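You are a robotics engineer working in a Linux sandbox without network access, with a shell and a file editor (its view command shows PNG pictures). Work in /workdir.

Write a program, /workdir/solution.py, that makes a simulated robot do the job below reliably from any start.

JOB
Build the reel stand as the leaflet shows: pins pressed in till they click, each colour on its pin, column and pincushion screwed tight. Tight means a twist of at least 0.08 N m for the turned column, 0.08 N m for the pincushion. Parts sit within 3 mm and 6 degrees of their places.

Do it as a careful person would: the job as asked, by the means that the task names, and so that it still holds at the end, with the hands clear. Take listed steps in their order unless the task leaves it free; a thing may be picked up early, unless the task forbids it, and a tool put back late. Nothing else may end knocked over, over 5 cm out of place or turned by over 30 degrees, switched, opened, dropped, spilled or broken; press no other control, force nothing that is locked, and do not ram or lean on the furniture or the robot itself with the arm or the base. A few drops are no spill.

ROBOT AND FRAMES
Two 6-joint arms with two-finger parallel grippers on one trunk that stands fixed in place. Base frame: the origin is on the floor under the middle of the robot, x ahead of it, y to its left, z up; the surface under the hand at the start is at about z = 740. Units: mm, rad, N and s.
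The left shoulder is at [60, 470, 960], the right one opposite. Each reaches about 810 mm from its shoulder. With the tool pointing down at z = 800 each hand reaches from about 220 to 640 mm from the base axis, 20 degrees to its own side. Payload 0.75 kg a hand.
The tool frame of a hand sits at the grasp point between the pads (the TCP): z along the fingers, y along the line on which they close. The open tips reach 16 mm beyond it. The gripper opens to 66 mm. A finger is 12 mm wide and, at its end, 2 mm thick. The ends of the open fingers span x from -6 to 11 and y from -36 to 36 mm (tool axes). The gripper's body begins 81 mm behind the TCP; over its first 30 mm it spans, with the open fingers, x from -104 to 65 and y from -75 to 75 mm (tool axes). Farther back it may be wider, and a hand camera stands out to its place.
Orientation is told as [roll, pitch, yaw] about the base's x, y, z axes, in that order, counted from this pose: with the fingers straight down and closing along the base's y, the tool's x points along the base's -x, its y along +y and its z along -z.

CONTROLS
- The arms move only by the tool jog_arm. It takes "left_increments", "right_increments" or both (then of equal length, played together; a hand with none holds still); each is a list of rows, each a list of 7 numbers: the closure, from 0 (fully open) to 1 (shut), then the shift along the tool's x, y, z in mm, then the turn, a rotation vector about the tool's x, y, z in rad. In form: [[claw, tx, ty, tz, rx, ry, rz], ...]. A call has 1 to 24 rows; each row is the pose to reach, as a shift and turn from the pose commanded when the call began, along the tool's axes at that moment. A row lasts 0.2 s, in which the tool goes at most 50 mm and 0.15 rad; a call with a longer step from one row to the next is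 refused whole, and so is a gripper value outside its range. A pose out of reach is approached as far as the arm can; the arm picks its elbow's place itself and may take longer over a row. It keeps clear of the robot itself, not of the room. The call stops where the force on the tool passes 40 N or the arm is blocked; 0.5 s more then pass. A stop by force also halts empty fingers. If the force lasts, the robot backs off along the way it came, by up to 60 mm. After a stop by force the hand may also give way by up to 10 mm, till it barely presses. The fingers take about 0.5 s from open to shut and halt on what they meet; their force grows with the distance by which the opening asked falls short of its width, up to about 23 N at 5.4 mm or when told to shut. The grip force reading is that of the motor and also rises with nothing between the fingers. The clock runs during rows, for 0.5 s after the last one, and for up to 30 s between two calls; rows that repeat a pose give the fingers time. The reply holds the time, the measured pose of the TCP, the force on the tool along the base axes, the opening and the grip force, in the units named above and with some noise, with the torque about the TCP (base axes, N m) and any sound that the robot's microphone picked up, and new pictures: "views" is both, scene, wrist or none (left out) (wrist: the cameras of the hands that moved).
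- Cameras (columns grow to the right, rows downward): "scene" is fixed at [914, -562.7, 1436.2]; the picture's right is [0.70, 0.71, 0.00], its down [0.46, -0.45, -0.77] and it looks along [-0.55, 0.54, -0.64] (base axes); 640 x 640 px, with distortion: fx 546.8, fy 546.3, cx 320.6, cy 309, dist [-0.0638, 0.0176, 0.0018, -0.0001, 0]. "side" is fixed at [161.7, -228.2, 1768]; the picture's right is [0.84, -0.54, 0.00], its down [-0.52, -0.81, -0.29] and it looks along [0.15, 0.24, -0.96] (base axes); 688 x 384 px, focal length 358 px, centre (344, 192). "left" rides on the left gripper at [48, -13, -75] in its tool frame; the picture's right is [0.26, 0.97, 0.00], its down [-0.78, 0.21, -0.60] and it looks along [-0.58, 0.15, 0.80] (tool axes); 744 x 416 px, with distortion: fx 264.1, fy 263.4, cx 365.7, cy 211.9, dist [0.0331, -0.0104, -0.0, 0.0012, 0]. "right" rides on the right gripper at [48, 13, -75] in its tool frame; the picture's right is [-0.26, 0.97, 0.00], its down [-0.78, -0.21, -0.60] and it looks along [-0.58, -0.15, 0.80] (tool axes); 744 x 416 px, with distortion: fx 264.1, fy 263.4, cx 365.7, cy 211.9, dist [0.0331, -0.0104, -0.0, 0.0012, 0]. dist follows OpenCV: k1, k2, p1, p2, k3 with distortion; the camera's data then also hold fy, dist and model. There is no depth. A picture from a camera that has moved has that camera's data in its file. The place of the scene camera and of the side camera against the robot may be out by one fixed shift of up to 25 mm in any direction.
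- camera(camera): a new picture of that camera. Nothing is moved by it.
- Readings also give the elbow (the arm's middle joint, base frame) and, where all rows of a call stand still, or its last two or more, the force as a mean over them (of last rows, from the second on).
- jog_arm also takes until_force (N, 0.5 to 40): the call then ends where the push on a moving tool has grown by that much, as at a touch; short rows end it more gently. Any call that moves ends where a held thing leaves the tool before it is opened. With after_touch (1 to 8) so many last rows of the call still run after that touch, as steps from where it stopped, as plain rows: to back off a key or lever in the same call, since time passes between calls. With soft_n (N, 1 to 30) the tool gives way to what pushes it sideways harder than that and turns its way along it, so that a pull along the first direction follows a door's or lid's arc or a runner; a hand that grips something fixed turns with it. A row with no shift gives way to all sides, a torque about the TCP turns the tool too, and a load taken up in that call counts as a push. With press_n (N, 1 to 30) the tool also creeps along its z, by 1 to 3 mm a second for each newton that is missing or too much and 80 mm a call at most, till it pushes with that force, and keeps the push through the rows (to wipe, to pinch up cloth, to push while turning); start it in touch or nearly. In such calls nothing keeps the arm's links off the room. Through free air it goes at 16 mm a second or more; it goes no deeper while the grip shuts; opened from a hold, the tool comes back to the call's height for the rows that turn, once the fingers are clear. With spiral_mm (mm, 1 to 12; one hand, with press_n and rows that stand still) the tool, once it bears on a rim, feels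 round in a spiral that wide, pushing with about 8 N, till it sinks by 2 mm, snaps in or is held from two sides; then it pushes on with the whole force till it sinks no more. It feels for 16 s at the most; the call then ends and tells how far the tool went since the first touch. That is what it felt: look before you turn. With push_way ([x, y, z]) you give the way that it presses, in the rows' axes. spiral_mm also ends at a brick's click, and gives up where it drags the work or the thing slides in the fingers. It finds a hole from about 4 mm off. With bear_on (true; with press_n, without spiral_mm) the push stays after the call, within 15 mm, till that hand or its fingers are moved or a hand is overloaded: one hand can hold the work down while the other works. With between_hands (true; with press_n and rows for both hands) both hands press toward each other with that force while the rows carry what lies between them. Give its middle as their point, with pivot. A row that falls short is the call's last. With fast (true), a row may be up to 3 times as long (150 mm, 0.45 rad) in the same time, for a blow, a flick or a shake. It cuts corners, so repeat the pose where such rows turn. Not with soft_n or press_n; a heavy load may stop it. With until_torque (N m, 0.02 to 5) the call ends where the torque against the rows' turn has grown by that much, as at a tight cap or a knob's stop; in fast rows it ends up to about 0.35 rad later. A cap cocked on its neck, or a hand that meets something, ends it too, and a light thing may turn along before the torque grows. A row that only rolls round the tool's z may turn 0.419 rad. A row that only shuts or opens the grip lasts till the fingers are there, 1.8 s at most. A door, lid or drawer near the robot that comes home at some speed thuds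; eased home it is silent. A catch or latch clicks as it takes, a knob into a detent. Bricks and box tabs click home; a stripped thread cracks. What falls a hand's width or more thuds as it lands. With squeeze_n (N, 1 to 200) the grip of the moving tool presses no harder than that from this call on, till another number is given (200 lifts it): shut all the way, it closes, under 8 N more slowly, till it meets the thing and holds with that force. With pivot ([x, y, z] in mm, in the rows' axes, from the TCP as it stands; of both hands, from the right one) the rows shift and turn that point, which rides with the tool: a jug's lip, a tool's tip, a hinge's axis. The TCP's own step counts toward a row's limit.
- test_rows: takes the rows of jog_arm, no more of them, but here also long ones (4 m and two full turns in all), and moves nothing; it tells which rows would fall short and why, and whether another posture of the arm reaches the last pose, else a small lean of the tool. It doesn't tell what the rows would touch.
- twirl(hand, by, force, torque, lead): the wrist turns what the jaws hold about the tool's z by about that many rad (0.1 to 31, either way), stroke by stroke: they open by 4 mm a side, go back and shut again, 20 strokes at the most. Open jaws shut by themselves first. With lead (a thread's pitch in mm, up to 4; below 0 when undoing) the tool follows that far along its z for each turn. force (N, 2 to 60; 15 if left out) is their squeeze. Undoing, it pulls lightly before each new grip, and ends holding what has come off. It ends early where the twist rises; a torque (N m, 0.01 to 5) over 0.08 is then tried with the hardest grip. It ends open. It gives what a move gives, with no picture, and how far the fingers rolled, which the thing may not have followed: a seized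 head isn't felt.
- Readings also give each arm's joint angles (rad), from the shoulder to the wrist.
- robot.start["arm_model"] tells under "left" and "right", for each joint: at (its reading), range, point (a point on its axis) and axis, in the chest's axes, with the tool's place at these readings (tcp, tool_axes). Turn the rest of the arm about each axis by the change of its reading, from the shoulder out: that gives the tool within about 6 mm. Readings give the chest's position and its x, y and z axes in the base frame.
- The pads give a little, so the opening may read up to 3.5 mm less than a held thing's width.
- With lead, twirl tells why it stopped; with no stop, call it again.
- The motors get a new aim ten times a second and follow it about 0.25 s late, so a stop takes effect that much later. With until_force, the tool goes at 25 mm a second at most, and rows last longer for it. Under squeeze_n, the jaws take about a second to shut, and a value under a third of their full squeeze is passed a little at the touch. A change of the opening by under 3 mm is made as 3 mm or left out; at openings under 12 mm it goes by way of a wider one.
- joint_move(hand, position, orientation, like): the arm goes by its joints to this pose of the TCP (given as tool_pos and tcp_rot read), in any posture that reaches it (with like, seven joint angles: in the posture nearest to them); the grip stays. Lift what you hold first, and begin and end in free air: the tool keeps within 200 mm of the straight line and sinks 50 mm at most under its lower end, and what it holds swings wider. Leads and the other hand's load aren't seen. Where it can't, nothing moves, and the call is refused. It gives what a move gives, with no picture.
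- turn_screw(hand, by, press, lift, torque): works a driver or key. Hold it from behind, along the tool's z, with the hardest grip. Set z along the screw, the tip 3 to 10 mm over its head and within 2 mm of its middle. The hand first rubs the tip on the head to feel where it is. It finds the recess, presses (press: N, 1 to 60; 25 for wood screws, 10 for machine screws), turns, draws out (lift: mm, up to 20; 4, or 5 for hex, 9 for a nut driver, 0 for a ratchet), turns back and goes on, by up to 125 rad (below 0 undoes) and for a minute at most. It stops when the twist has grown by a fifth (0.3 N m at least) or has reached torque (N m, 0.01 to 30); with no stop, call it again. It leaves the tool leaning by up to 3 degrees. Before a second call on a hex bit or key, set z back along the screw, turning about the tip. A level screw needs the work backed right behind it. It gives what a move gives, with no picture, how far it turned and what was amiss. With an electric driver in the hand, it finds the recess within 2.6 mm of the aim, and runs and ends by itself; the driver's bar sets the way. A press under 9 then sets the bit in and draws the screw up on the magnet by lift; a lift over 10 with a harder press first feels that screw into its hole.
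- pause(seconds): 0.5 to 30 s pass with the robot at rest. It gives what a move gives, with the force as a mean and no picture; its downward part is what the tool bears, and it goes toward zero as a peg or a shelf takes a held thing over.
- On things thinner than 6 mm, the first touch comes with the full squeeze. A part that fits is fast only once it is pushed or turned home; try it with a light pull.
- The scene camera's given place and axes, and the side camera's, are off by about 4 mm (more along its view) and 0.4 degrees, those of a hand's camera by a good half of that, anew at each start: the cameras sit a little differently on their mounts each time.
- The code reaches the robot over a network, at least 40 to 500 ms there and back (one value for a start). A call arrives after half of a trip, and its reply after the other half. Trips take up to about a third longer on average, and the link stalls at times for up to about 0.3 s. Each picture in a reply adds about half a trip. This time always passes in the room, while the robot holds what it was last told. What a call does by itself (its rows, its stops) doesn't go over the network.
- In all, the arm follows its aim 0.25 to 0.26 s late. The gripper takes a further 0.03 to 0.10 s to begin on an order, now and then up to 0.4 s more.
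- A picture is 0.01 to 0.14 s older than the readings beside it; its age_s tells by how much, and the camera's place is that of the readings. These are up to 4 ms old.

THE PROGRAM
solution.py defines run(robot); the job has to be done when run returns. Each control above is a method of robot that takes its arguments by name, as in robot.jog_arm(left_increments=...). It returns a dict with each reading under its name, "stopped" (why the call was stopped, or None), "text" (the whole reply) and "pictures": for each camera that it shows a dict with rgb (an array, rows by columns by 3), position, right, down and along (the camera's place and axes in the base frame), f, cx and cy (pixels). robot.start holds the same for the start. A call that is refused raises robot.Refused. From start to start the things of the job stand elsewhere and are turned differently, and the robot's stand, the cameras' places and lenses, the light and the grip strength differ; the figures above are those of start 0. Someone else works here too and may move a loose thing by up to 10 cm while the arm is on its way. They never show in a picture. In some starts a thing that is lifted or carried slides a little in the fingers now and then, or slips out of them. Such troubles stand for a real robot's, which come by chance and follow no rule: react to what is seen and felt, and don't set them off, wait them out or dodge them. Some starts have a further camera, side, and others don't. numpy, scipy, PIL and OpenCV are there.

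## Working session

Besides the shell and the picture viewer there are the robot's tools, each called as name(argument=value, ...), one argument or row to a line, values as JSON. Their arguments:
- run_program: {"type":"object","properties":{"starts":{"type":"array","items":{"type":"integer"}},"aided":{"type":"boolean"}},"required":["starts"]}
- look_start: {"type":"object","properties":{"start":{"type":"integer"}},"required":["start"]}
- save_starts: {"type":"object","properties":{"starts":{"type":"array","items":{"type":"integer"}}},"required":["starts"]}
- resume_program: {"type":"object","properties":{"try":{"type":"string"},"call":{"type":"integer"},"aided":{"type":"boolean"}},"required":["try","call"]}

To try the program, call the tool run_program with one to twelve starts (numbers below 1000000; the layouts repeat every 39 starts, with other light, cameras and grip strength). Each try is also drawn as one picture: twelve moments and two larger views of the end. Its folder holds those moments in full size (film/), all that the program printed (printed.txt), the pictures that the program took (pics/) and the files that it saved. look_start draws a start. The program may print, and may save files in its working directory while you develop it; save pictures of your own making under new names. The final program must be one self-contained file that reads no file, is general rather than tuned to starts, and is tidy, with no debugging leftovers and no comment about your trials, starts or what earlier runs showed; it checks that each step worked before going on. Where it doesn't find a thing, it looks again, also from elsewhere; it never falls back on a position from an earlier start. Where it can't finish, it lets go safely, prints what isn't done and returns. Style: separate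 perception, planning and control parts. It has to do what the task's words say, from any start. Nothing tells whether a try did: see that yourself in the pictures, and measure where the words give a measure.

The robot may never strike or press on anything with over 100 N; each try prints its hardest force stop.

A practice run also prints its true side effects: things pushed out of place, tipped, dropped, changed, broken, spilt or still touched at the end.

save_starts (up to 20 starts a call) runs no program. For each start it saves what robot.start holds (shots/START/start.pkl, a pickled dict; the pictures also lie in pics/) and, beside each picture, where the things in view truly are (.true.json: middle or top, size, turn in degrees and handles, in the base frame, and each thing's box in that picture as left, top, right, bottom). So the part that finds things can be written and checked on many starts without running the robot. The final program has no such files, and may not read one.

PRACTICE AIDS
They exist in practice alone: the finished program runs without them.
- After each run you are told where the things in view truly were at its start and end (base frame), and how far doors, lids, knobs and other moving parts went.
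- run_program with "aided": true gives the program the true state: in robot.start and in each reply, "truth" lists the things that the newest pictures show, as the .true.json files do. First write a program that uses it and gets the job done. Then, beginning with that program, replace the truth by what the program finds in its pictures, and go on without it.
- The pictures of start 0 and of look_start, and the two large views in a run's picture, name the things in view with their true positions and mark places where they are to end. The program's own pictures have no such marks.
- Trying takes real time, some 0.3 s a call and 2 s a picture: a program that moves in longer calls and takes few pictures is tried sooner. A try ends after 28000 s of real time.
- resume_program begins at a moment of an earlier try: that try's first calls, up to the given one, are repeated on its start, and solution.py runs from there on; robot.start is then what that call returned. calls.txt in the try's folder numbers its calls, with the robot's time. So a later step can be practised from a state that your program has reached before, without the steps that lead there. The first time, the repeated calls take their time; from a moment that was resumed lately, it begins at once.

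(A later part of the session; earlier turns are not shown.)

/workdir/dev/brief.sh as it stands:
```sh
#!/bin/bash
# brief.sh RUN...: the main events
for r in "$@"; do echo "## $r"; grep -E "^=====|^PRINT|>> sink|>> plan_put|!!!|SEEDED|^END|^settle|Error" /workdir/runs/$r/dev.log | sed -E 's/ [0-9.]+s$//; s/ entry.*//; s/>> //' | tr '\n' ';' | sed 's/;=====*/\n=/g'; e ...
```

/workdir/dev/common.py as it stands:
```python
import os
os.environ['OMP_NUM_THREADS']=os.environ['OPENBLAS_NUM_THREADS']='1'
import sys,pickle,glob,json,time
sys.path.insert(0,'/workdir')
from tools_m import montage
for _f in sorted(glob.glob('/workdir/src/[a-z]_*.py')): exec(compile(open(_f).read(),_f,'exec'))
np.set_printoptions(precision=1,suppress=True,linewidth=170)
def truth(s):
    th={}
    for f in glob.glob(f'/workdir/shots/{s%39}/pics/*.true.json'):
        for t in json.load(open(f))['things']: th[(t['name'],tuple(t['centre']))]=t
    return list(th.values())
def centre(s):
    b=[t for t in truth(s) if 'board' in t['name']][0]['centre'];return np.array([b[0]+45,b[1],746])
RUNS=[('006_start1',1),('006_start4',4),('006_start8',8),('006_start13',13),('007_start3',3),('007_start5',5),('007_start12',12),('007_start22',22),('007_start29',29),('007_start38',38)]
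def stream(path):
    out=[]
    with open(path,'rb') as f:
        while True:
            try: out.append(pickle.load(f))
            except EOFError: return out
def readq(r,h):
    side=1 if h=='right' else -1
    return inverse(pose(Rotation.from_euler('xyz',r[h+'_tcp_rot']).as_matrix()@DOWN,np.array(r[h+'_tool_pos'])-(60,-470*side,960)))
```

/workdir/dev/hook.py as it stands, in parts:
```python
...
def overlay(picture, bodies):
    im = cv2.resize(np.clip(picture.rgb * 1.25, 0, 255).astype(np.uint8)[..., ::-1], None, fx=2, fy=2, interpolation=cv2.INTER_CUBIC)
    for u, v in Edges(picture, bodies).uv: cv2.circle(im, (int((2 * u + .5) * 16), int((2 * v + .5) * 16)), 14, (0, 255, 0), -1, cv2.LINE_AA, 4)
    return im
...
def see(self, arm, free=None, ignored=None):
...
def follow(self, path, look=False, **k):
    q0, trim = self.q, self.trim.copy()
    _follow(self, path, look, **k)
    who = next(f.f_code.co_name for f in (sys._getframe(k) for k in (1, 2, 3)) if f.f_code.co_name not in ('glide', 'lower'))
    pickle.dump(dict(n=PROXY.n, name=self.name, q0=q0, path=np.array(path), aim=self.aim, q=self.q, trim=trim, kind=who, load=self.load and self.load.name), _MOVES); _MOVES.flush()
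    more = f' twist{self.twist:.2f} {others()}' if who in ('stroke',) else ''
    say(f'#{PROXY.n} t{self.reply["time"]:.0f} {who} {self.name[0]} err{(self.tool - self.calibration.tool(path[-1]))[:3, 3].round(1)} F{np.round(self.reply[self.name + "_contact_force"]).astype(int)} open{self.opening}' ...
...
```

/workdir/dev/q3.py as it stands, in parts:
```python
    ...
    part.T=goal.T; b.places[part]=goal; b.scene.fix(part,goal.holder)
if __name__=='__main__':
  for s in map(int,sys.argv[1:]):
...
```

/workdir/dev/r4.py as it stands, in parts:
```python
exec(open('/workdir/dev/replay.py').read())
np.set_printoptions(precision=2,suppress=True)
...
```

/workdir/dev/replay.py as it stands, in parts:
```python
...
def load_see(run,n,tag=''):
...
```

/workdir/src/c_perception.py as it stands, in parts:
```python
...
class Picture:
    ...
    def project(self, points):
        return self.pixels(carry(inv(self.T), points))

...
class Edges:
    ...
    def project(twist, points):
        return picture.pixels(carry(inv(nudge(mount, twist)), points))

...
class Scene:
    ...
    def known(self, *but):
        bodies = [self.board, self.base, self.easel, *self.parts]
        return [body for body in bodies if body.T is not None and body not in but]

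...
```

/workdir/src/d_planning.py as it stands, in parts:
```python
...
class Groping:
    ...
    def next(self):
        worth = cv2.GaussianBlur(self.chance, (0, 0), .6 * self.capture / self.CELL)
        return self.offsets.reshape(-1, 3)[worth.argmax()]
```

```bash
cd /workdir; cat > dev/show.sh <<'P'
#!/bin/bash
# show.sh RUN 'from' 'to' : log between two patterns
awk "/$2/{on=1} on{print} on&&/$3/&&!/$2/{exit}" /workdir/runs/$1/dev.log | grep -vE "^  |^Traceback|^$|^CHECK|^support|<run_path>|^>> find pin" | sed -E 's/ [0-9.]+s$//; s/ +/ /g; s/\[ /[/g; s/ \]/]/g; s/-0\.([] ])/0\1/g; s/0\.([] ])/0\1/g' | cut -c1-200
P
chmod +x dev/show.sh; dev/show.sh 017_start65 '== upper tier' '== orange' | grep -vE "^#[0-9]+ t[0-9]+ (approach|travel|sink)"; dev/show.sh 017_start65 '== pincushion' '^END' | grep -vE "^#[0-9]+ t[0-9]+ (approach|travel|screw_on)" | cut -c1-160
```

```text
========== upper tier t278 cpu27
>> find upper tier [-147.05 -259.23 18.81] err[0 -0.2 -0.2] tilt 0/0 yaw -79/-169
>> plan upper tier cost 2.6 right pitch 20 to [-0.34 -0.02 92.41]
#91 t285 <genexpr> r err[2.1 1.9 2.6] F[0 1 2] open35.3
#91 see r q1.00 n61 tool[0.9 -0.2 0.1] base[-0.3 -0.1]
settle upper tier 0.57
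#91 see r q0.53 n338 tool[-0.1 0 -0.1] base[-0.3 -0.1] | upper tier q0.42 n276 d[0 0 0] [0 0 0] z0.3 err[-0.2 -0.7 0.1] tilt 0/0 yaw -90/-169
#92 t289 <genexpr> r err[-1.2 0.4 -0.7] F[-2 -1 2] open35.3
#92 see r q0.51 n315 tool[-0.3 0.1 0.2] base[-0.3 -0.1] | upper tier q0.41 n261 d[-0.1 -0.1 0] [0.1 0 0.2] z0.3 err[-0.3 -0.8 0.1] tilt 0/0 yaw -89/-169
#93 see r q0.51 n269 tool[0.1 0.1 -0.1] base[-0.3 -0.1] | upper tier q0.39 n216 d[-0.6 0.1 -0.4] [-0.4 0.1 -0.3] z0.6 err[-0.6 -0.9 0.4] tilt 0/0 yaw -89/-170
#94 t292 <genexpr> r err[0.3 -0.7 -0.3] F[1 2 -2] open19.8
#95 t294 <genexpr> r err[-0.4 0.3 -0.9] F[0 1 -4] open19.8
#95 see r q0.45 n245 tool[0.3 0 -0.2] base[-0.3 -0.1] | upper tier q0.37 n216 d[0 -0.1 0] [-0.1 0 0] z41.6 err[0.2 -0.5 0.4] tilt 1/0 yaw -88/-169
>> plan_put cost 0.2 pitch 20 arc 0
#96 t299 <genexpr> r err[0.1 -1.1 -1.3] F[-1 -1 0] open19.8
#96 see r q0.60 n344 tool[0.5 -0.9 0.6] base[-0.3 0.3] | upper tier q0.37 n216 d[0.1 0 0] [-0.1 0 -0.3] z154.8 err[0.2 0 0.6] tilt 0/0 yaw -1/-82
#97 t301 <genexpr> r err[-0.8 -0.1 -1.1] F[7 6 -1] open19.8
#97 see r q0.62 n349 tool[-0.2 -0.1 -0.1] base[-0.3 0.2] | upper tier q0.38 n215 d[0 0 0] [-0.1 0 -0.2] z141.2 err[-0.4 0 0] tilt 0/0 yaw -1/-82
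#98 t303 <genexpr> r err[0 -0.2 3.8] F[5 5 0] open19.8
>> line_up miss[0.09 0.08 53.95] offset[0 0]
#99 t305 <genexpr> r err[0.7 -1.8 -0.1] F[-1 -1 4] open19.8
#100 t306 <genexpr> r err[0.3 -0.8 -2.] F[0 1 0] open19.8
#101 t308 <genexpr> r err[-0.4 -1. -3.7] F[1 1 2] open19.8
#102 t310 <genexpr> r err[-0.2 -0.7 -0.9] F[0 1 2] open19.8
#103 t312 <genexpr> r err[0.6 -0.8 -0.6] F[2 0 1] open19.8
#104 t314 <genexpr> r err[0.2 -1. -2.3] F[1 0 0] open19.8
#105 t316 <genexpr> r err[-0.6 -0.8 -2.8] F[0 -1 1] open19.8
#106 t318 <genexpr> r err[-0.6 -0.5 -1.7] F[-1 -1 2] open19.8
#107 t319 <genexpr> r err[0.2 0 1.2] F[0 0 5] open19.8
>> sink upper tier miss[-0.73 -0.39 0.05] entry 47.1
#109 t323 <genexpr> r err[-0.7 0.6 -0.5] F[5 4 -1] open36.5
#109 see r q0.72 n403 tool[0.2 0.1 0.3] base[-0.1 0.1] | upper tier q0.53 n230 d[-0.2 0.1 0.2] [-0.1 0 8.] z92.6 err[-0.6 0.4 0.4] tilt 0/0 yaw 7/-82
========== orange reel t323 cpu29
========== pincushion t510 cpu41
>> plan pincushion cost 4.6 right pitch 30 to [-0.17 0.19 129.96]
#194 t514 <genexpr> r err[-1.9 2. 0.2] F[-2 -1 1] open61.2
#194 see r q0.84 n299 tool[-0.1 0.9 0.3] base[0.3 -0.1]
settle pincushion 0.39
#194 see r q0.68 n441 tool[0 0 0] base[0.4 -0.1] | pincushion q0.36 n142 d[0 0 0.1] [0 -0.1 0] z0.1 err[-1.3 -0.3 0.1] tilt 0/0 yaw 0/-111
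#195 t518 <genexpr> r err[-1.9 0.1 -0.5] F[-2 -3 2] open61.2
#195 see r q0.63 n444 tool[0 0 -0.3] base[0.4 -0.1] | pincushion q0.38 n207 d[0.2 -0.1 -0.1] [-0.1 0.1 -1.] z0.0 err[-1. -0.3 0] tilt 0/0 yaw -1/-111
#196 t520 <genexpr> r err[-0.6 -1. -1.4] F[-2 -3 2] open61.2
#196 see r q0.63 n439 tool[0.1 0.1 -0.1] base[0.3 -0.1] | pincushion q0.38 n210 d[0.1 -0.1 -0.1] [-0.1 0.1 -0.3] z-0.1 err[-0.9 -0.4 -0.1] tilt 0/0 yaw -1/-111
#197 see r q0.56 n326 tool[0.2 -0.1 -0.1] base[0 -0.1] | pincushion q0.23 n157 d[-0.2 0.1 -0.1] [0 0.3 0] z0.0 err[-1.4 0 0] tilt 1/0 yaw -0/-110
#198 t524 <genexpr> r err[0.5 -0.6 -1.] F[1 2 -3] open46.4
#199 t526 <genexpr> r err[-0.2 0.5 0.2] F[0 1 -3] open46.4
#199 see r q0.70 n302 tool[-0.2 0 0.4] base[1. 0] | pincushion q0.44 n152 d[-0.2 0.1 -0.1] [-0.1 -0.5 0] z42.8 err[-1. -0.5 0.8] tilt 1/1 yaw 0/-110
>> plan_put cost 2.0 pitch 30 arc 105
#201 t533 <genexpr> r err[-1.8 -0.8 -5.7] F[-7 -4 -1] open46.4
#201 see r q0.54 n193 tool[0.7 0.1 0] base[1. 0] | pincushion q0.44 n156 d[0.4 0 0.2] [-0.2 0.4 0.1] z149.4 err[-0.3 0.1 1.4] tilt 1/1 yaw 90/-21
#202 t535 <genexpr> r err[-0.5 -0.8 0.7] F[2 2 -2] open46.4
#202 see r q0.50 n185 tool[-0.2 -0.1 -0.3] base[1. 0] | pincushion q0.40 n153 d[0.2 0 -0.1] [0 0.5 0] z142.8 err[-0.9 0 0.8] tilt 1/0 yaw 90/-21
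#203 t537 <genexpr> r err[-0.5 0.1 0.6] F[3 2 -1] open46.4
>> line_up miss[-0.39 0.04 13.07] offset[0 0]
#204 t539 <genexpr> r err[-0.8 0.3 -1.7] F[0 0 2] open46.4
#205 t540 <genexpr> r err[-0.9 0 -1.4] F[0 -2 5] open46.4
#206 t542 <genexpr> r err[-0.8 0 1.5] F[0 -1 10] open46.4
#207 t544 <genexpr> r err[-0.8 0.1 4.4] F[0 -2 11] open46.4
>> sink pincushion miss[-0.96 0.14 4.93] entry 9.5
#208 t548 <genexpr> r err[-1.4 0.6 0.8] F[-7 -8 3] open46.4
#210 t552 <genexpr> r err[0.3 2.1 0.8] F[4 5 0] open61.6
#211 t558 <genexpr> r err[0.1 -2.6 -0.8] F[-5 -3 0] open61.6
#211 see r q0.62 n229 tool[1.4 -0.2 1.2] base[0.4 0] | pincushion q0.42 n140 d[-0.4 0.1 -0.6] [0 -0.3 0] z133.9 err[-0.7 -1. -0.1] tilt 0/0 yaw -15/-126
#212 t560 <genexpr> r err[-0.2 -1.5 -1.2] F[-6 -3 0] open61.6
#212 see r q0.42 n228 tool[-1. 1. -1.4] base[0.4 0] | pincushion q0.34 n198 d[-0.1 -0.6 0.5] [0.9 -0.1 0] z134.4 err[-0.8 -1.9 0.4] tilt 1/0 yaw -15/-126
#214 t567 <genexpr> r err[-1.3 0.9 0.2] F[-5 -5 0] open46.4
#216 t573 <genexpr> r err[-0.5 -1. -0.8] F[-6 -5 0] open61.6
#216 see r q0.42 n237 tool[0.1 0.3 -0.2] base[0.4 0] | pincushion q0.34 n207 d[-0.1 -0.1 0] [0.2 0 0] z134.4 err[-0.9 -2.1 0.4] tilt 1/0 yaw -15/129
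#218 t579 <genexpr> r err[-0.9 1. 0.3] F[-5 -6 1] open46.4
#220 t586 <genexpr> r err[-0.9 -0.9 -1.8] F[-2 -1 0] open61.2
#220 see r q0.38 n231 tool[-0.1 -0.1 0] base[0.4 0] | pincushion q0.31 n202 d[0 0 -0.2] [0.1 0 0] z134.2 err[-0.9 -2.2 1.2] tilt 1/0 yaw -15/24
#222 t592 <genexpr> r err[-1. 0.8 0.3] F[-4 -6 1] open46.4
#224 t598 <genexpr> r err[-0.8 -1.5 -1.6] F[-6 -3 0] open61.2
#224 see r q0.46 n234 tool[-0.1 -0.1 0.3] base[0.4 0] | pincushion q0.39 n204 d[0 0 -0.3] [0.2 0 0] z134.0 err[-0.9 -2.2 1.] tilt 2/0 yaw -15/-81
#226 t605 <genexpr> r err[-1.3 1. 0.6] F[-6 -6 1] open46.4
#228 t611 <genexpr> r err[-1. -0.7 -1.8] F[-6 -3 0] open61.2
#228 see r q0.44 n231 tool[0 -0.2 0.2] base[0.4 0] | pincushion q0.36 n203 d[0 0.1 -0.2] [0.1 0 0] z133.7 err[-0.9 -2.2 0.7] tilt 2/0 yaw -15/173
#230 t618 <genexpr> r err[-0.8 1.3 0.8] F[-5 -7 0] open46.4
#232 t624 <genexpr> r err[-1.6 -0.1 -1.5] F[-7 -3 0] open61.2
#232 see r q0.44 n227 tool[0 0.1 0] base[0.4 0] | pincushion q0.36 n199 d[-0.1 -0.1 -0.2] [0.1 0 0] z133.6 err[-1. -2.3 0.6] tilt 2/0 yaw -15/68
#234 t630 <genexpr> r err[-1.2 0.9 0.5] F[-4 -6 1] open46.4
#236 t636 <genexpr> r err[-0.8 -0.6 -1.2] F[-6 -3 0] open61.6
#236 see r q0.46 n236 tool[0.1 -0.3 0.1] base[0.4 0] | pincushion q0.40 n207 d[-0.1 0.1 -0.3] [0.1 0 0] z133.3 err[-1.1 -2.3 1.3] tilt 2/0 yaw -15/-38
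#238 t642 <genexpr> r err[-1. 1.5 0.9] F[-4 -6 2] open46.4
#240 t649 <genexpr> r err[-1.2 0.2 -0.8] F[-5 -2 0] open61.6
#240 see r q0.44 n230 tool[-0.1 0.1 -0.2] base[0.4 0] | pincushion q0.38 n202 d[0 -0.1 -0.2] [0.2 0 0] z133.1 err[-1.1 -2.4 1.1] tilt 2/0 yaw -15/-143
#242 t655 <genexpr> r err[-1.1 0.4 0.5] F[-3 -6 -1] open46.4
#244 t662 <genexpr> r err[-0.9 -0.1 -2.] F[-6 -3 0] open61.6
#244 see r q0.45 n230 tool[-0.3 0 0.1] base[0.4 0] | pincushion q0.38 n203 d[0.1 0 -0.3] [0.1 0 0] z132.7 err[-1. -2.4 0.7] tilt 2/0 yaw -15/112
#246 t668 <genexpr> r err[-1.5 0 0.3] F[-2 -5 0] open46.4
#248 t674 <genexpr> r err[-1.2 0.1 -2.1] F[-6 -3 0] open61.6
#248 see r q0.44 n227 tool[0 -0.2 0] base[0.4 0] | pincushion q0.37 n201 d[-0.1 0.1 -0.4] [0.1 0 0] z132.4 err[-1.1 -2.4 1.4] tilt 2/0 yaw -15/7
#250 t681 <genexpr> r err[-1. 0.1 0.4] F[-6 -7 0] open46.4
#252 t687 <genexpr> r err[-1.6 -0.8 -2.1] F[-6 -3 0] open61.2
#252 see r q0.47 n225 tool[0.2 0.3 0] base[0.4 0] | pincushion q0.40 n197 d[-0.1 -0.2 -0.2] [0.2 -0.1 0] z132.1 err[-1.2 -1.6 1.1] tilt 3/0 yaw -15/-99
#254 t694 <genexpr> r err[-1. 0.3 0.7] F[-6 -6 2] open46.4
#256 t700 <genexpr> r err[-1.5 -0.1 -1.7] F[-2 -2 0] open61.2
#256 see r q0.46 n221 tool[-0.1 0.2 -0.2] base[0.4 0] | pincushion q0.39 n193 d[0 -0.1 -0.3] [0.2 0 0] z131.8 err[-1.2 -1.8 0.8] tilt 3/0 yaw -15/156
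#258 t706 <genexpr> r err[-1.5 0.4 0.7] F[-4 -6 0] open46.4
#260 t713 <genexpr> r err[-1.5 -0.1 -1.9] F[-6 -4 -1] open61.6
#260 see r q0.45 n227 tool[0.1 -0.2 0.2] base[0.4 0] | pincushion q0.39 n199 d[-0.1 0.1 -0.3] [0.1 -0.1 0] z131.5 err[-0.3 -2.7 1.5] tilt 3/0 yaw -15/50
#262 t719 <genexpr> r err[-2.1 -0.2 0.4] F[-3 -5 0] open46.4
#264 t726 <genexpr> r err[-2. 0 -1.2] F[-4 -3 0] open61.6
#264 see r q0.47 n225 tool[0.2 -0.2 -0.2] base[0.4 0] | pincushion q0.40 n198 d[-0.2 0.1 -0.2] [0.1 -0.1 0] z131.3 err[-0.6 -2.7 1.2] tilt 3/0 yaw -15/-55
#266 t732 <genexpr> r err[-0.2 -0.2 0.5] F[-5 -6 1] open46.4
#268 t739 <genexpr> r err[-2. -0.7 -1.9] F[-6 -4 0] open61.2
#268 see r q0.46 n218 tool[-0.1 0.1 0.2] base[0.4 0] | pincushion q0.38 n191 d[0.1 0 -0.3] [0.1 0 0] z130.9 err[-0.5 -1.8 0.9] tilt 3/0 yaw -15/-151
#269 t741 <genexpr> r err[0.3 -0.1 -1.1] F[-5 -4 -1] open61.2
#269 see r q0.52 n232 tool[0 -0.3 0.1] base[0.4 0] | pincushion q0.46 n205 d[-0.1 0.3 -0.1] [0.4 0.1 0] z130.8 err[-0.6 -1.7 0.8] tilt 3/0 yaw -15/-151
#271 t747 <genexpr> r err[-1.5 0.1 1.1] F[-3 -5 2] open46.4
#273 t754 <genexpr> r err[-2.5 0.3 -1.] F[-6 -3 0] open61.2
#273 see r q0.47 n216 tool[0 0 -0.2] base[0.4 0] | pincushion q0.40 n189 d[0 0 0.1] [0.2 0 0] z130.9 err[-0.5 -1.7 0.9] tilt 4/0 yaw -15/-169
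#274 t756 <genexpr> r err[-0.4 0.2 1.2] F[3 2 -1] open61.2
#275 t761 <genexpr> r err[0.8 0.1 1.] F[2 0 2] open61.2
END cpu 47.880538438 t 760.9
```

```bash
cd /workdir; python - <<'P'
s=open('/workdir/dev/hook.py').read()
s=s.replace("who = next(f.f_code.co_name for f in (sys._getframe(k) for k in (1, 2, 3)) if f.f_code.co_name not in ('glide', 'lower'))","who = sys._getframe(1)\n    while who.f_code.co_name in ('glide', 'lower'): who = who.f_back\n    who = who.f_code.co_name")
open('/workdir/dev/hook.py','w').write(s)
P
cat tools_m.py | head -20; cat > dev/v1.py <<'P'
exec(open('/workdir/dev/replay.py').read())
def crop(run,n,name,z=3,half=110,dots=True,tag='',gain=1.4):
    sc,a,free=load_see(run,n,tag); p,r=sc.see(a,free); part=sc.by[name]
    u,v=p.project(part.middle).astype(int); u=int(np.clip(u,half,744-half)); v=int(np.clip(v,half,416-half))
    return overlay(p,sc.known(),z,(u-half,v-half,u+half,v+half),gain,dots)
if __name__=='__main__':
    ims=[crop(a.split(':')[0],int(a.split(':')[1]),a.split(':')[2].replace('_',' '),half=int((a.split(':')+[110])[3]),z=int(round(330/int((a.split(':')+[110])[3])))) for a in sys.argv[1:]]
    ims=[cv2.resize(i,(640,640),interpolation=cv2.INTER_AREA) for i in ims]
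    while len(ims)%2: ims.append(0*ims[0])
    cv2.imwrite('v/a.png',np.vstack([np.hstack(ims[i:i+2]) for i in range(0,len(ims),2)]))
P
python dev/v1.py 017_start65:92:upper_tier:165 017_start65:109:upper_tier:110 017_start65:196:pincushion:82 017_start65:236:pincushion:110
```

```text
import cv2, numpy as np, sys
def montage(ims, cols, scale=1.0, labels=None):
    h=max(i.shape[0] for i in ims); w=max(i.shape[1] for i in ims)
    rows=(len(ims)+cols-1)//cols
    M=np.zeros((rows*h,cols*w,3),np.uint8)
    for k,i in enumerate(ims):
        r,c=divmod(k,cols); M[r*h:r*h+i.shape[0],c*w:c*w+i.shape[1]]=i
        if labels: cv2.putText(M,str(labels[k]),(c*w+5,r*h+22),0,0.7,(0,255,255),2)
    if scale!=1: M=cv2.resize(M,None,fx=scale,fy=scale,interpolation=cv2.INTER_AREA if scale<1 else cv2.INTER_CUBIC)
    return M
```

View /workdir/v/a.png

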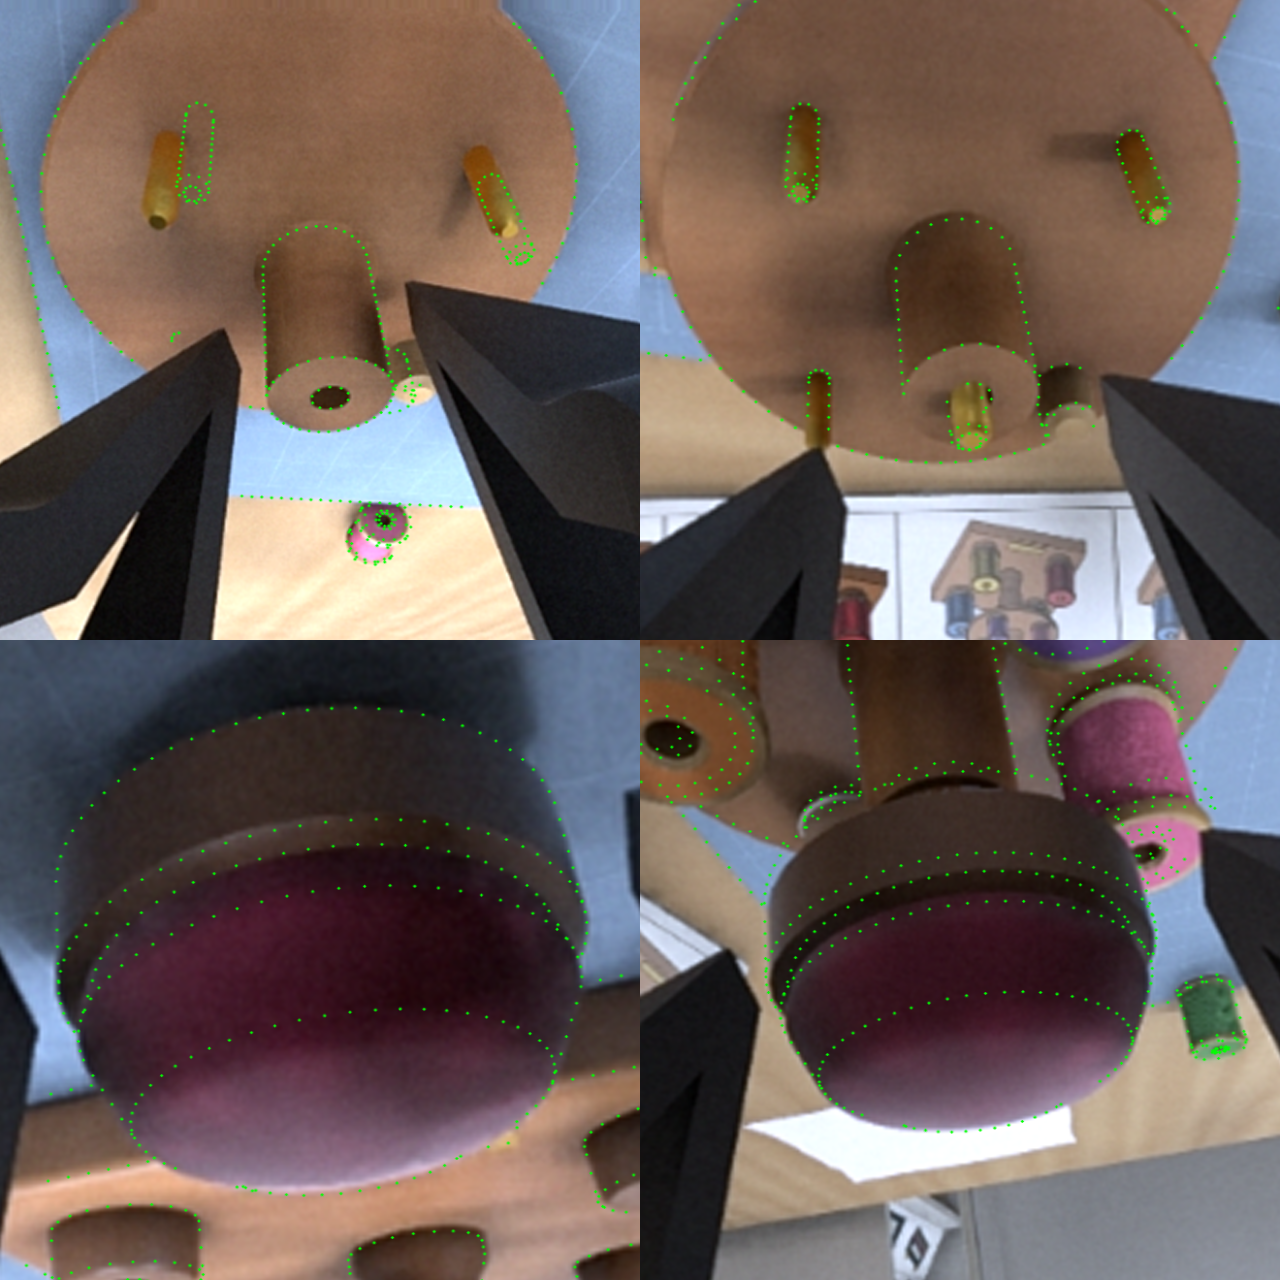

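```bash
cd /workdir; sed -i 's/<genexpr> //' runs/017*/dev.log; dev/show.sh 017_start56 '== column' '== upper' | grep -vE "^#[0-9]+ t[0-9]+ [lr] err" | cut -c1-170 | head -75
```

```text
========== column t37 cpu20
>> find column [55.12 -140.32 61.53] err[0.1 -0.3 0.5] tilt 0/0 yaw -0/-90
>> plan column cost 2.8 right pitch 5 to [0.47 0.18 16.48]
#12 see r q0.87 n197 tool[-0.9 0.3 0.2] base[-0.1 0.1]
settle column 0.70
#12 see r q0.86 n328 tool[-0.1 0 0] base[-0.1 0] | column q0.84 n131 d[-0.1 0 0] [0 0 0] z0.2 err[0.2 -0.4 0.7] tilt 0/0 yaw -0/-90
#13 see r q0.79 n325 tool[0.2 -0.1 0.1] base[-0.1 0] | column q0.85 n172 d[-0.1 0 0.6] [-0.1 -0.2 -0.9] z0.8 err[-0.2 -0.4 1.3] tilt 0/0 yaw -1/-90
#14 see r q0.79 n331 tool[-0.2 -0.2 -0.2] base[0 0] | column q0.77 n175 d[-0.1 0 0.2] [0 0 0] z1.1 err[-0.3 -0.4 1.6] tilt 0/0 yaw -1/-90
#15 see r q0.77 n298 tool[-0.1 -0.1 0.1] base[-0.1 0] | column q0.74 n135 d[0.1 -0.1 -0.2] [0.3 -0.1 0] z1.3 err[-0.6 -0.2 0.8] tilt 0/0 yaw -0/-90
#17 see r q0.77 n311 tool[0.1 0.1 0] base[-0.1 0] | column q0.59 n135 d[1. 0.4 -0.1] [-0.5 1. 0] z39.6 err[-0.6 -0.9 6.] tilt 2/1 yaw -0/-90
>> plan_put cost 0.8 pitch 6 arc 240
#19 see r q0.70 n458 tool[-1.4 0.6 -0.3] base[-0.2 0] | column q0.46 n137 d[-0.4 0 -0.2] [0.1 -0.5 0] z44.9 err[0.4 -0.2 6.4] tilt 1/1 yaw 150/60
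#20 see r q0.68 n450 tool[0 0.1 0] base[-0.1 0] | column q0.42 n134 d[2.8 0.6 -1.] [-0.4 1.8 0] z35.1 err[0.9 -1.5 6.6] tilt 2/1 yaw 150/60
PRINT column: the column cannot be brought over its place
>> plan_put cost 0.0 pitch 8 arc 0
>> plan_put cost 0.0 pitch 8 arc 0
#29 see r q0.41 n287 tool[0 -0.5 0.8] base[0.1 0.8] | column q0.06 n133 d[-4.2 -0.4 0.6] [0.5 -5. 0.1] z17.0 err[-3. -0.2 6.3] tilt 5/10 yaw 15/-69
#30 see r q0.74 n279 tool[-0.3 -0.3 0.4] base[0.1 0.5] | column q0.71 n133 d[-4.2 1.6 3.9] [-1.8 -2.5 0] z3.3 err[-1.1 -0.4 2.7] tilt 4/3 yaw 15/-69
>> line_up miss[0.44 -0.45 3.1] offset[0 0]
>> sink column miss[0.44 -0.45 3.] entry 0.0
>> find column [-19.05 -150.4 64.5] err[-0.1 -0.4 3.5] tilt 0/0 yaw 16/-69
>> plan column cost 2.8 right pitch 5 to [0.09 0.54 16.44]
#35 see r q0.76 n230 tool[0.2 0.6 -0.7] base[0 0.5]
settle column 0.71
#35 see r q0.81 n364 tool[0 0.1 -0.1] base[0 0.4] | column q0.87 n131 d[-0.1 0 0.1] [0 0 0.5] z0.4 err[0 -0.5 0.9] tilt 0/0 yaw 1/-69
#36 see r q0.80 n320 tool[0.1 -0.3 -0.1] base[0 0.3] | column q0.83 n175 d[-0.1 -0.1 0.6] [0 -0.3 0] z1.0 err[-0.3 -0.6 1.5] tilt 0/0 yaw 1/-69
#37 see r q0.77 n272 tool[0 -0.2 0.2] base[-0.2 0.5] | column q0.81 n131 d[0 0 -0.2] [0.2 -0.1 0] z1.4 err[-0.4 -1. 1.9] tilt 0/0 yaw 16/-69
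#39 see r q0.77 n345 tool[0.1 0.5 0] base[-0.1 0.5] | column q0.77 n130 d[0 0 -0.2] [0 -0.1 0] z40.0 err[-1. -0.7 1.5] tilt 0/0 yaw 16/-69
>> plan_put cost 0.8 pitch 5 arc 240
#41 see r q0.75 n442 tool[0.4 0.1 -0.5] base[0 0.1] | column q0.65 n130 d[-0.2 0 0] [0 -0.3 0] z42.7 err[-0.2 -0.6 1.2] tilt 1/0 yaw 150/66
#42 see r q0.70 n444 tool[-0.1 0 0.2] base[0 0.1] | column q0.51 n134 d[2.4 0.4 -0.5] [-0.3 1.8 0] z32.3 err[1.3 -1.1 1.7] tilt 2/0 yaw 150/66
>> line_up miss[-1.18 -0.25 14.75] offset[0 0]
>> sink column miss[-0.67 -0.1 13.34] entry 11.9
#48 see r q0.76 n445 tool[-0.1 0 -0.3] base[0 0.1] | column q0.67 n130 d[-2.5 0 0.4] [-0.1 -1.9 0] z40.1 err[0.3 -0.5 1.6] tilt 2/2 yaw 150/65
#49 see r q0.71 n443 tool[-0.1 0 0.3] base[0.1 0.2] | column q0.51 n134 d[2.6 0.6 -0.5] [-0.4 1.9 -0.1] z32.6 err[0.7 -0.8 2.] tilt 2/0 yaw 150/65
>> line_up miss[0.19 -0.6 13.77] offset[0.4 0]
>> sink column miss[0.26 -0.72 13.38] entry 11.9
#53 see r q0.75 n444 tool[0 0 -0.4] base[0 0.2] | column q0.64 n129 d[-2.5 -0.5 0.5] [0.4 -1.9 -0.1] z40.3 err[0.8 -1.1 1.7] tilt 2/2 yaw 149/65
#54 see r q0.71 n438 tool[-0.2 -0.2 0.3] base[0 0.2] | column q0.50 n134 d[2.6 0.5 -0.6] [-0.4 1.9 0] z32.1 err[1. -1.4 1.6] tilt 2/0 yaw 149/65
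>> line_up miss[0.92 1.61 15.36] offset[0.4 0.8]
>> sink column miss[1.94 1.83 13.45] entry 11.9
#61 see r q0.75 n445 tool[0.2 0.2 -0.2] base[0 0.2] | column q0.65 n129 d[-2.6 -0.5 0.6] [0.4 -1.9 -0.1] z40.9 err[-0.1 -1.3 1.4] tilt 2/2 yaw 149/65
#62 see r q0.69 n440 tool[0 -0.1 0.4] base[0.1 0.2] | column q0.48 n134 d[2.3 0.3 -0.5] [-0.3 1.6 0] z33.3 err[0.5 -0.7 1.8] tilt 2/1 yaw 149/65
>> line_up miss[0.94 0.84 16.7] offset[0.2 0.8]
>> sink column miss[0.78 0.47 13.69] entry 11.9
#69 see r q0.74 n442 tool[-0.2 0 -0.5] base[0.1 0.2] | column q0.61 n129 d[-2.3 -0.3 0.5] [0.2 -1.7 -0.1] z39.8 err[0.5 -1.2 1.3] tilt 2/2 yaw 149/64
#70 see r q0.72 n440 tool[0.1 -0.2 0.3] base[0.1 0.3] | column q0.53 n133 d[2.5 0.5 -0.6] [-0.4 1.9 0] z31.9 err[0.3 -0.9 2.3] tilt 2/0 yaw 149/64
>> line_up miss[-1.13 1.27 14.05] offset[-0.8 1.]
>> sink column miss[-0.75 0.78 13.34] entry 11.9
#75 see r q0.75 n439 tool[0 0.4 -0.2] base[0.1 0.2] | column q0.64 n127 d[-2.6 -0.4 0.5] [0.3 -2. -0.1] z41.5 err[0.2 -0.8 1.9] tilt 2/2 yaw 149/64
#76 see r q0.73 n434 tool[0 -0.1 0.4] base[0.2 0.3] | column q0.56 n133 d[2.7 0.6 -0.5] [-0.4 2. -0.1] z32.1 err[0.3 -0.9 1.5] tilt 2/0 yaw 149/64
>> line_up miss[-0.58 -2.12 15.51] offset[0 -1.6]
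>> sink column miss[-1.06 -2.3 13.52] entry 11.9
#82 see r q0.76 n436 tool[0 0.1 -0.4] base[0.2 0.3] | column q0.63 n126 d[-2.7 -0.6 0.5] [0.4 -2. -0.1] z40.7 err[0.1 -1. 2.1] tilt 2/2 yaw 149/64
#83 see r q0.70 n435 tool[0.1 -0.3 0.2] base[0.2 0.3] | column q0.50 n133 d[2.3 0.4 -0.4] [-0.3 1.8 0] z30.2 err[0.2 -1. 1.7] tilt 2/0 yaw 149/64
>> line_up miss[0.34 -1.3 13.57] offset[1.4 -1.]
>> sink column miss[0.62 -1.17 13.36] entry 11.9
#89 see r q0.75 n436 tool[-0.1 0.3 -0.3] base[0.2 0.3] | column q0.62 n126 d[-2.4 -0.2 0.5] [0.1 -1.8 -0.1] z40.0 err[0.1 -0.9 1.5] tilt 2/2 yaw 149/64
#90 see r q0.71 n435 tool[-0.1 -0.3 0.2] base[0.3 0.4] | column q0.52 n132 d[2.7 0.5 -0.7] [-0.4 1.9 0] z31.8 err[0.7 -1.2 2.3] tilt 2/0 yaw 149/64
>> line_up miss[0.05 1.48 13.7] offset[-0.4 1.8]
>> sink column miss[0.46 1.52 13.3] entry 11.9
#94 see r q0.75 n440 tool[0 0.3 -0.1] base[0.3 0.3] | column q0.63 n126 d[-2.8 -0.5 0.6] [0.4 -2. -0.1] z40.7 err[-0.2 -1.4 1.1] tilt 2/2 yaw 149/64
PRINT column: the column does not go in
>> plan_put cost 0.0 pitch 4 arc 0
>> plan_put cost 0.0 pitch 4 arc 0
#98 see r q0.76 n270 tool[-0.2 -0.6 0.6] base[0.4 0.5] | column q0.75 n137 d[0.6 -0.5 2.6] [0.6 -0.3 0] z15.3 err[-1.9 -1.1 2.7] tilt 1/1 yaw 15/-68
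#99 see r q0.76 n261 tool[0.1 -0.1 0.1] base[0.4 0.5] | column q0.72 n137 d[0 0 0.3] [0 0.2 0] z3.1 err[-1. -1.1 2.6] tilt 0/1 yaw 15/-67
>> line_up miss[-0.2 -0.05 3.09] offset[0 0]
>> sink column miss[0.2 -0.06 1.97] entry 0.0
>> find column [-19.4 -149.97 63.47] err[-0.4 -1. 2.5] tilt 0/0 yaw 15/-67
>> plan column cost 2.8 right pitch 5 to [0.41 0.5 16.36]
#104 see r q0.79 n230 tool[0 0.4 -0.2] base[0.5 0.7]
settle column 0.70
#104 see r q0.82 n358 tool[0 0.1 0] base[0.5 0.8] | column q0.88 n128 d[-0.1 0.1 0.1] [0 0 0] z0.3 err[0.4 -0.7 0.8] tilt 0/0 yaw -0/-67
#105 see r q0.79 n290 tool[0.1 -0.1 -0.1] base[0.4 0.5] | column q0.77 n166 d[-0.2 -0.1 0.6] [0 -0.2 -0.1] z0.9 err[-0.1 -0.7 1.4] tilt 0/0 yaw -0/-67
```

```bash
cd /workdir; python dev/v1.py 017_start56:36:column:165 017_start56:17:column:165 017_start56:41:column:165 017_start56:42:column:165
```

```text
(no output)
```

View /workdir/v/a.png

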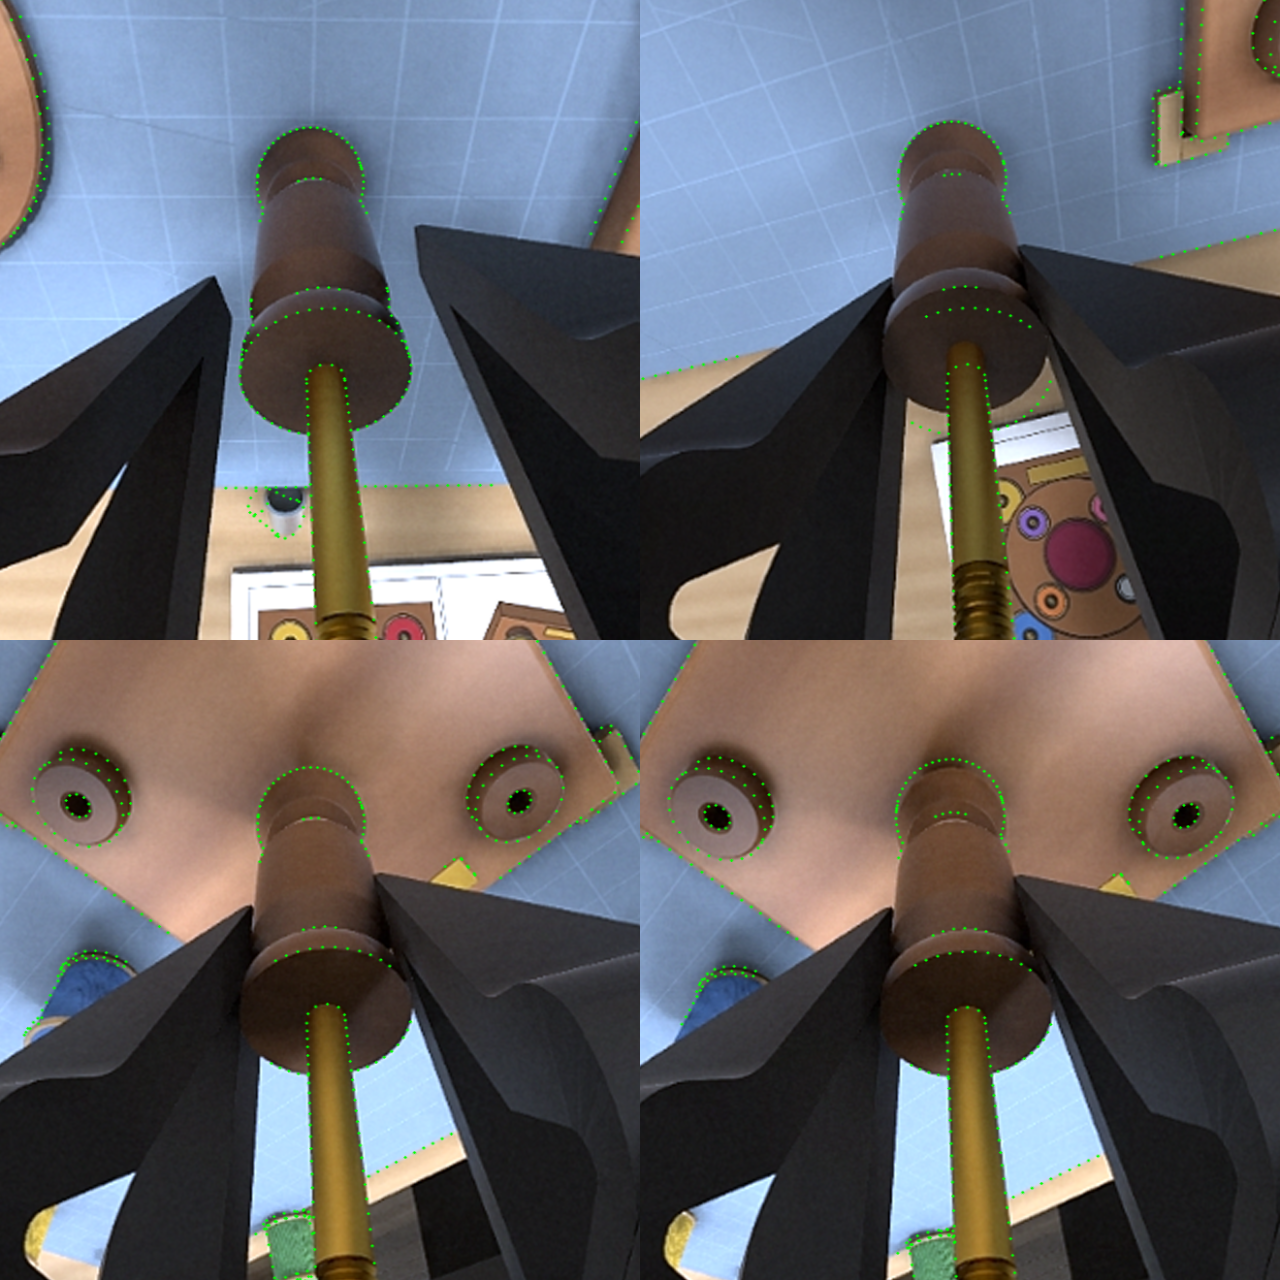

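```bash
cd /workdir; dev/brief.sh 017_start{2,23,47,65,56} | sed -E 's/ +/ /g; s/miss\[ ?/[/g; s/plan_put cost/pp/g; s/ arc 0//g; s/settle [a-z ]+/s/g; s/sink [a-z]+( [a-z0-9]+)? /sk/g; s/jog_arm !!! None//g' | cut -c1-700 | grep -v "= column t37"
```

```text
## 017_start2
SEEDED thimble (array([-184., -58., 11.]), 0, 88.0)
= pin for the blue reel t40 cpu22;pp 0.2 pitch 18;sk[1.24 0.06 9.31];sk[0.84 0.23 1.68];PRINT pin for the blue reel: pin 1 did not click;#60  snap
= pin for the green reel t168 cpu26;pp 0.6 pitch 33;sk[0.74 0.59 1.37];#88  snap
= pin for the yellow reel t236 cpu31;pp 0.5 pitch 28;sk[0.25 -0.1 -0.29];pp 0.6 pitch 32;sk[1.57 0.87 10.08];sk[0.6 0.66 9.24];sk[0.89 0.01 9.05];sk[1.84 0.76 10.19];sk[0.61 -0.18 9.05];sk[0.54 0.61 9.75];sk[1.77 0.14 9.78];sk[1.48 0.2 10.06];PRINT pin for the yellow reel: the pin 3 does not go in;pp 0.7 pitch 35;pp 0.7 pitch 35;sk[1.16 0.22 8.71];sk[0.93 1.98 9.87];sk[2.04 1.62 9.5 ];sk[0.2 0.62 1.2 ];#220  snap
= pin for the red reel t551 cpu43;pp inf pitch 43;PRINT pin for the red reel: the pin 4 cannot be put there as it is held;pp 1.2 pitch 43;pp 1.2 pitch 43;sk[-0.1 -0.34 0.18];pp inf pitch 44;PRINT pin for the red reel: the pin 4 cannot be put there as it is held;pp 1.5 pitch 44;pp 1.5 pitch 44;sk[0.14 -0.03 0.62];pp inf pitch 44;PRINT pin for the red reel: the pin 4 cannot be put there as it is held;pp 1.2 pitch 44;pp 1.2 pitch 44;sk[-0.69 -0.58 0.15];PRINT GIVEN UP pin for the red reel did not work out
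= column t707 cpu49;s0.64;pp 0.8 pitch 5 arc 240;sk[-0.01 -1. 13.13];sk[1.13 -0.44 13.23];sk[-0.02 0.6 13.24];sk[-0.7 -0.65 13.31];sk[-0.14 1.6 13.57];sk[-1.81 0.35 13.35];sk[1.03 -0.15 13.67];sk[1.58 -1.11 5.21]
= green reel t1026 cpu57;s0.81;pp 0.5 pitch 30;#413  pop;sk[0.51 -1.08 1.45]
= blue reel t1090 cpu61;s0.73;pp 0.0 pitch 5;sk[0.35 0.51 2.65];s0.72;pp 0.1 pitch 10;#449  pop;#452  snap;PRINT blue reel: the blue reel cannot be brought over its place;pp 0.2 pitch 15;pp 0.2 pitch 15;sk[-1.05 0.08 2.8 ];s0.73; if s.last['time'] > globals().get('TIME_CAP', 3000) or os.path.exists('/workdir/STOP'): raise TimeoutError('cap');TimeoutError: cap;END cpu 67.810115046 t 1200.7;
## 017_start23
SEEDED thimble (array([ -66., -158., 11.]), 0, 180.0)
= pin for the blue reel t37 cpu23;pp 0.1 pitch 14;sk[-0. 0.24 1.82];pp 0.3 pitch 15;sk[1.27 -0.22 2.06];#56  snap
= pin for the green reel t175 cpu30;pp 0.6 pitch 28;sk[0.75 -0.26 0.96];#81  snap
= pin for the yellow reel t237 cpu34;pp 0.7 pitch 30;sk[-0.36 -0.25 0.5 ];#112  snap
= pin for the red reel t313 cpu38;pp 0.1 pitch 14;sk[-0.15 -0.34 9.8 ];sk[0.45 0.49 1.6 ];#146  snap
= column t399 cpu41;s0.62;pp 1.9 pitch 19 arc 105;sk[0.42 -0.49 4.7 ]
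= green reel t652 cpu49;s0.80;pp 0.5 pitch 29;#238  pop;#239  snap;#242  pop;sk[0.72 0.54 0.64]
= blue reel t708 cpu51;s0.74;pp 0.0 pitch 5;sk[-0.69 0.39 -0.26];s0.76;pp 0.3 pitch 15;#276  pop;sk[0.01 -0.3 0.4 ]
= red reel t796 cpu56;s0.80;pp 0.2 pitch 15;sk[0.7 0.13 0.64]
= yellow reel t854 cpu59;s0.64;pp 0.6 pitch 33;#315  pop;sk[0.32 0.46 0.95];END cpu 60.866095589 t 911.7;
## 017_start47
SEEDED thimble (array([ 6., -181., 11.]), 0, 20.0)
= column t41 cpu20;s0.71;pp 2.3 pitch 30 arc 90;sk[-0.36 -0.62 3.88]
= upper tier t339 cpu28;s0.71;#105 jog_arm !!! stopped in row 7 (right hand): the held thing left the tool; the commanded pose is now the measured one None;PRINT upper tier: the right arm was stopped: stopped in row 7 (right hand): the held thing left the tool; the commanded pose is now the measured one;s0.72;pp 0.5 pitch 26;sk[-0.57 -0.2 0.28]
= orange reel t435 cpu34;s0.58;pp 2.2 pitch 69;sk[-0.92 -0.03 0.16]
= pink reel t488 cpu36;s0.77;pp 0.6 pitch 35;sk[-0.15 0.5 -0.16]
= purple reel t538 cpu39;s0.76;pp 0.2 pitch 14;sk[-0.09 -0.16 0.38]
= thimble t585 cpu41;s0.39;pp 1.2 pitch 33;sk[1.57 0.71 15.66];sk[-0.16 -0.08 14.37];sk[0.94 -0.58 14.68];sk[-0.86 -0.33 15.79];sk[-0.31 1.86 16.71];sk[0.23 -1.66 14.35];sk[-1.97 0.23 16.2 ];sk[1.26 1.6 16.03];PRINT thimble: the thimble does not go in;pp inf pitch 41;pp 1.1 pitch 41;pp 1.1 pitch 41;sk[-0.53 0.05 1.49];s0.43;pp 0.9 pitch 27;sk[0.34 0.2 2.41]
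= pincushion t776 cpu50;s0.44;pp 2.2 pitch 30 arc 90;sk[0.09 -0.77 9.42];sk[-0.81 1.01 4.83];END cpu 57.78829631 t 1090.4;
## 017_start65
SEEDED thimble (array([-195., -59., 11.]), 0, -172.0)
= column t34 cpu20;s0.71;pp 1.8 pitch 25 arc 105;sk[-0.14 -1.05 3.79]
= upper tier t278 cpu27;s0.57;pp 0.2 pitch 20;sk[-0.73 -0.39 0.05]
= orange reel t323 cpu29;s0.80;pp 1.7 pitch 20;sk[0.23 -1.01 -1.09]
= pink reel t365 cpu32;s0.54;pp 2.2 pitch 68;sk[2.23 0.35 -0.01]
= purple reel t412 cpu35;s0.77;pp 0.1 pitch 10;sk[0.17 -0.72 0.73]
= thimble t453 cpu38;s0.34;pp 0.9 pitch 29;sk[-0.02 0.14 13.37];sk[1.47 -0.07 13.51];sk[-0.98 -0.47 2.73]
= pincushion t510 cpu41;s0.39;pp 2.0 pitch 30 arc 105;sk[-0.96 0.14 4.93];END cpu 47.880538438 t 760.9;
## 017_start56
SEEDED thimble (array([ 130., -158., 3.]), 90, -90.0)
= upper tier t512 cpu36;s0.74;pp 0.0 pitch 5;sk[-0.39 -0.26 0.37]
= orange reel t568 cpu39;s0.84;pp 0.1 pitch -1;sk[0.44 -0.62 -0.61]
= pink reel t607 cpu42;s0.74;pp 0.0 pitch 5;sk[0.21 0.74 -0.51]
= purple reel t648 cpu44;s0.78;pp 0.0 pitch 5;sk[1.45 -1.45 -0.03]
= thimble t688 cpu46;s0.58;PRINT thimble: the thimble lies otherwise than it seemed;s0.42;PRINT thimble: the thimble lies otherwise than it seemed;s0.47;PRINT thimble: the thimble lies otherwise than it seemed;PRINT GIVEN UP thimble did not work out
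= pincushion t741 cpu67;s0.53;pp 0.8 pitch 2 arc 240;sk[-1.07 1.09 3.73];#341 jog_arm !!! stopped in row 14 (right hand): the held thing left the tool; the commanded pose is now the measured one None;PRINT pincushion: the right arm was stopped: stopped in row 14 (right hand): the held thing left the tool; the commanded pose is now the measured one;#348 jog_arm !!! stopped in row 22 (right hand): the held thing left the tool; the commanded pose is now the measured one None;PRINT pincushion: the right arm was stopped: stopped in row 22 (right hand): the held thing left the tool; the commanded pose is now the measured one;#355 jog_arm !!! stopped in row 14 (right hand): the held thing left the 
```

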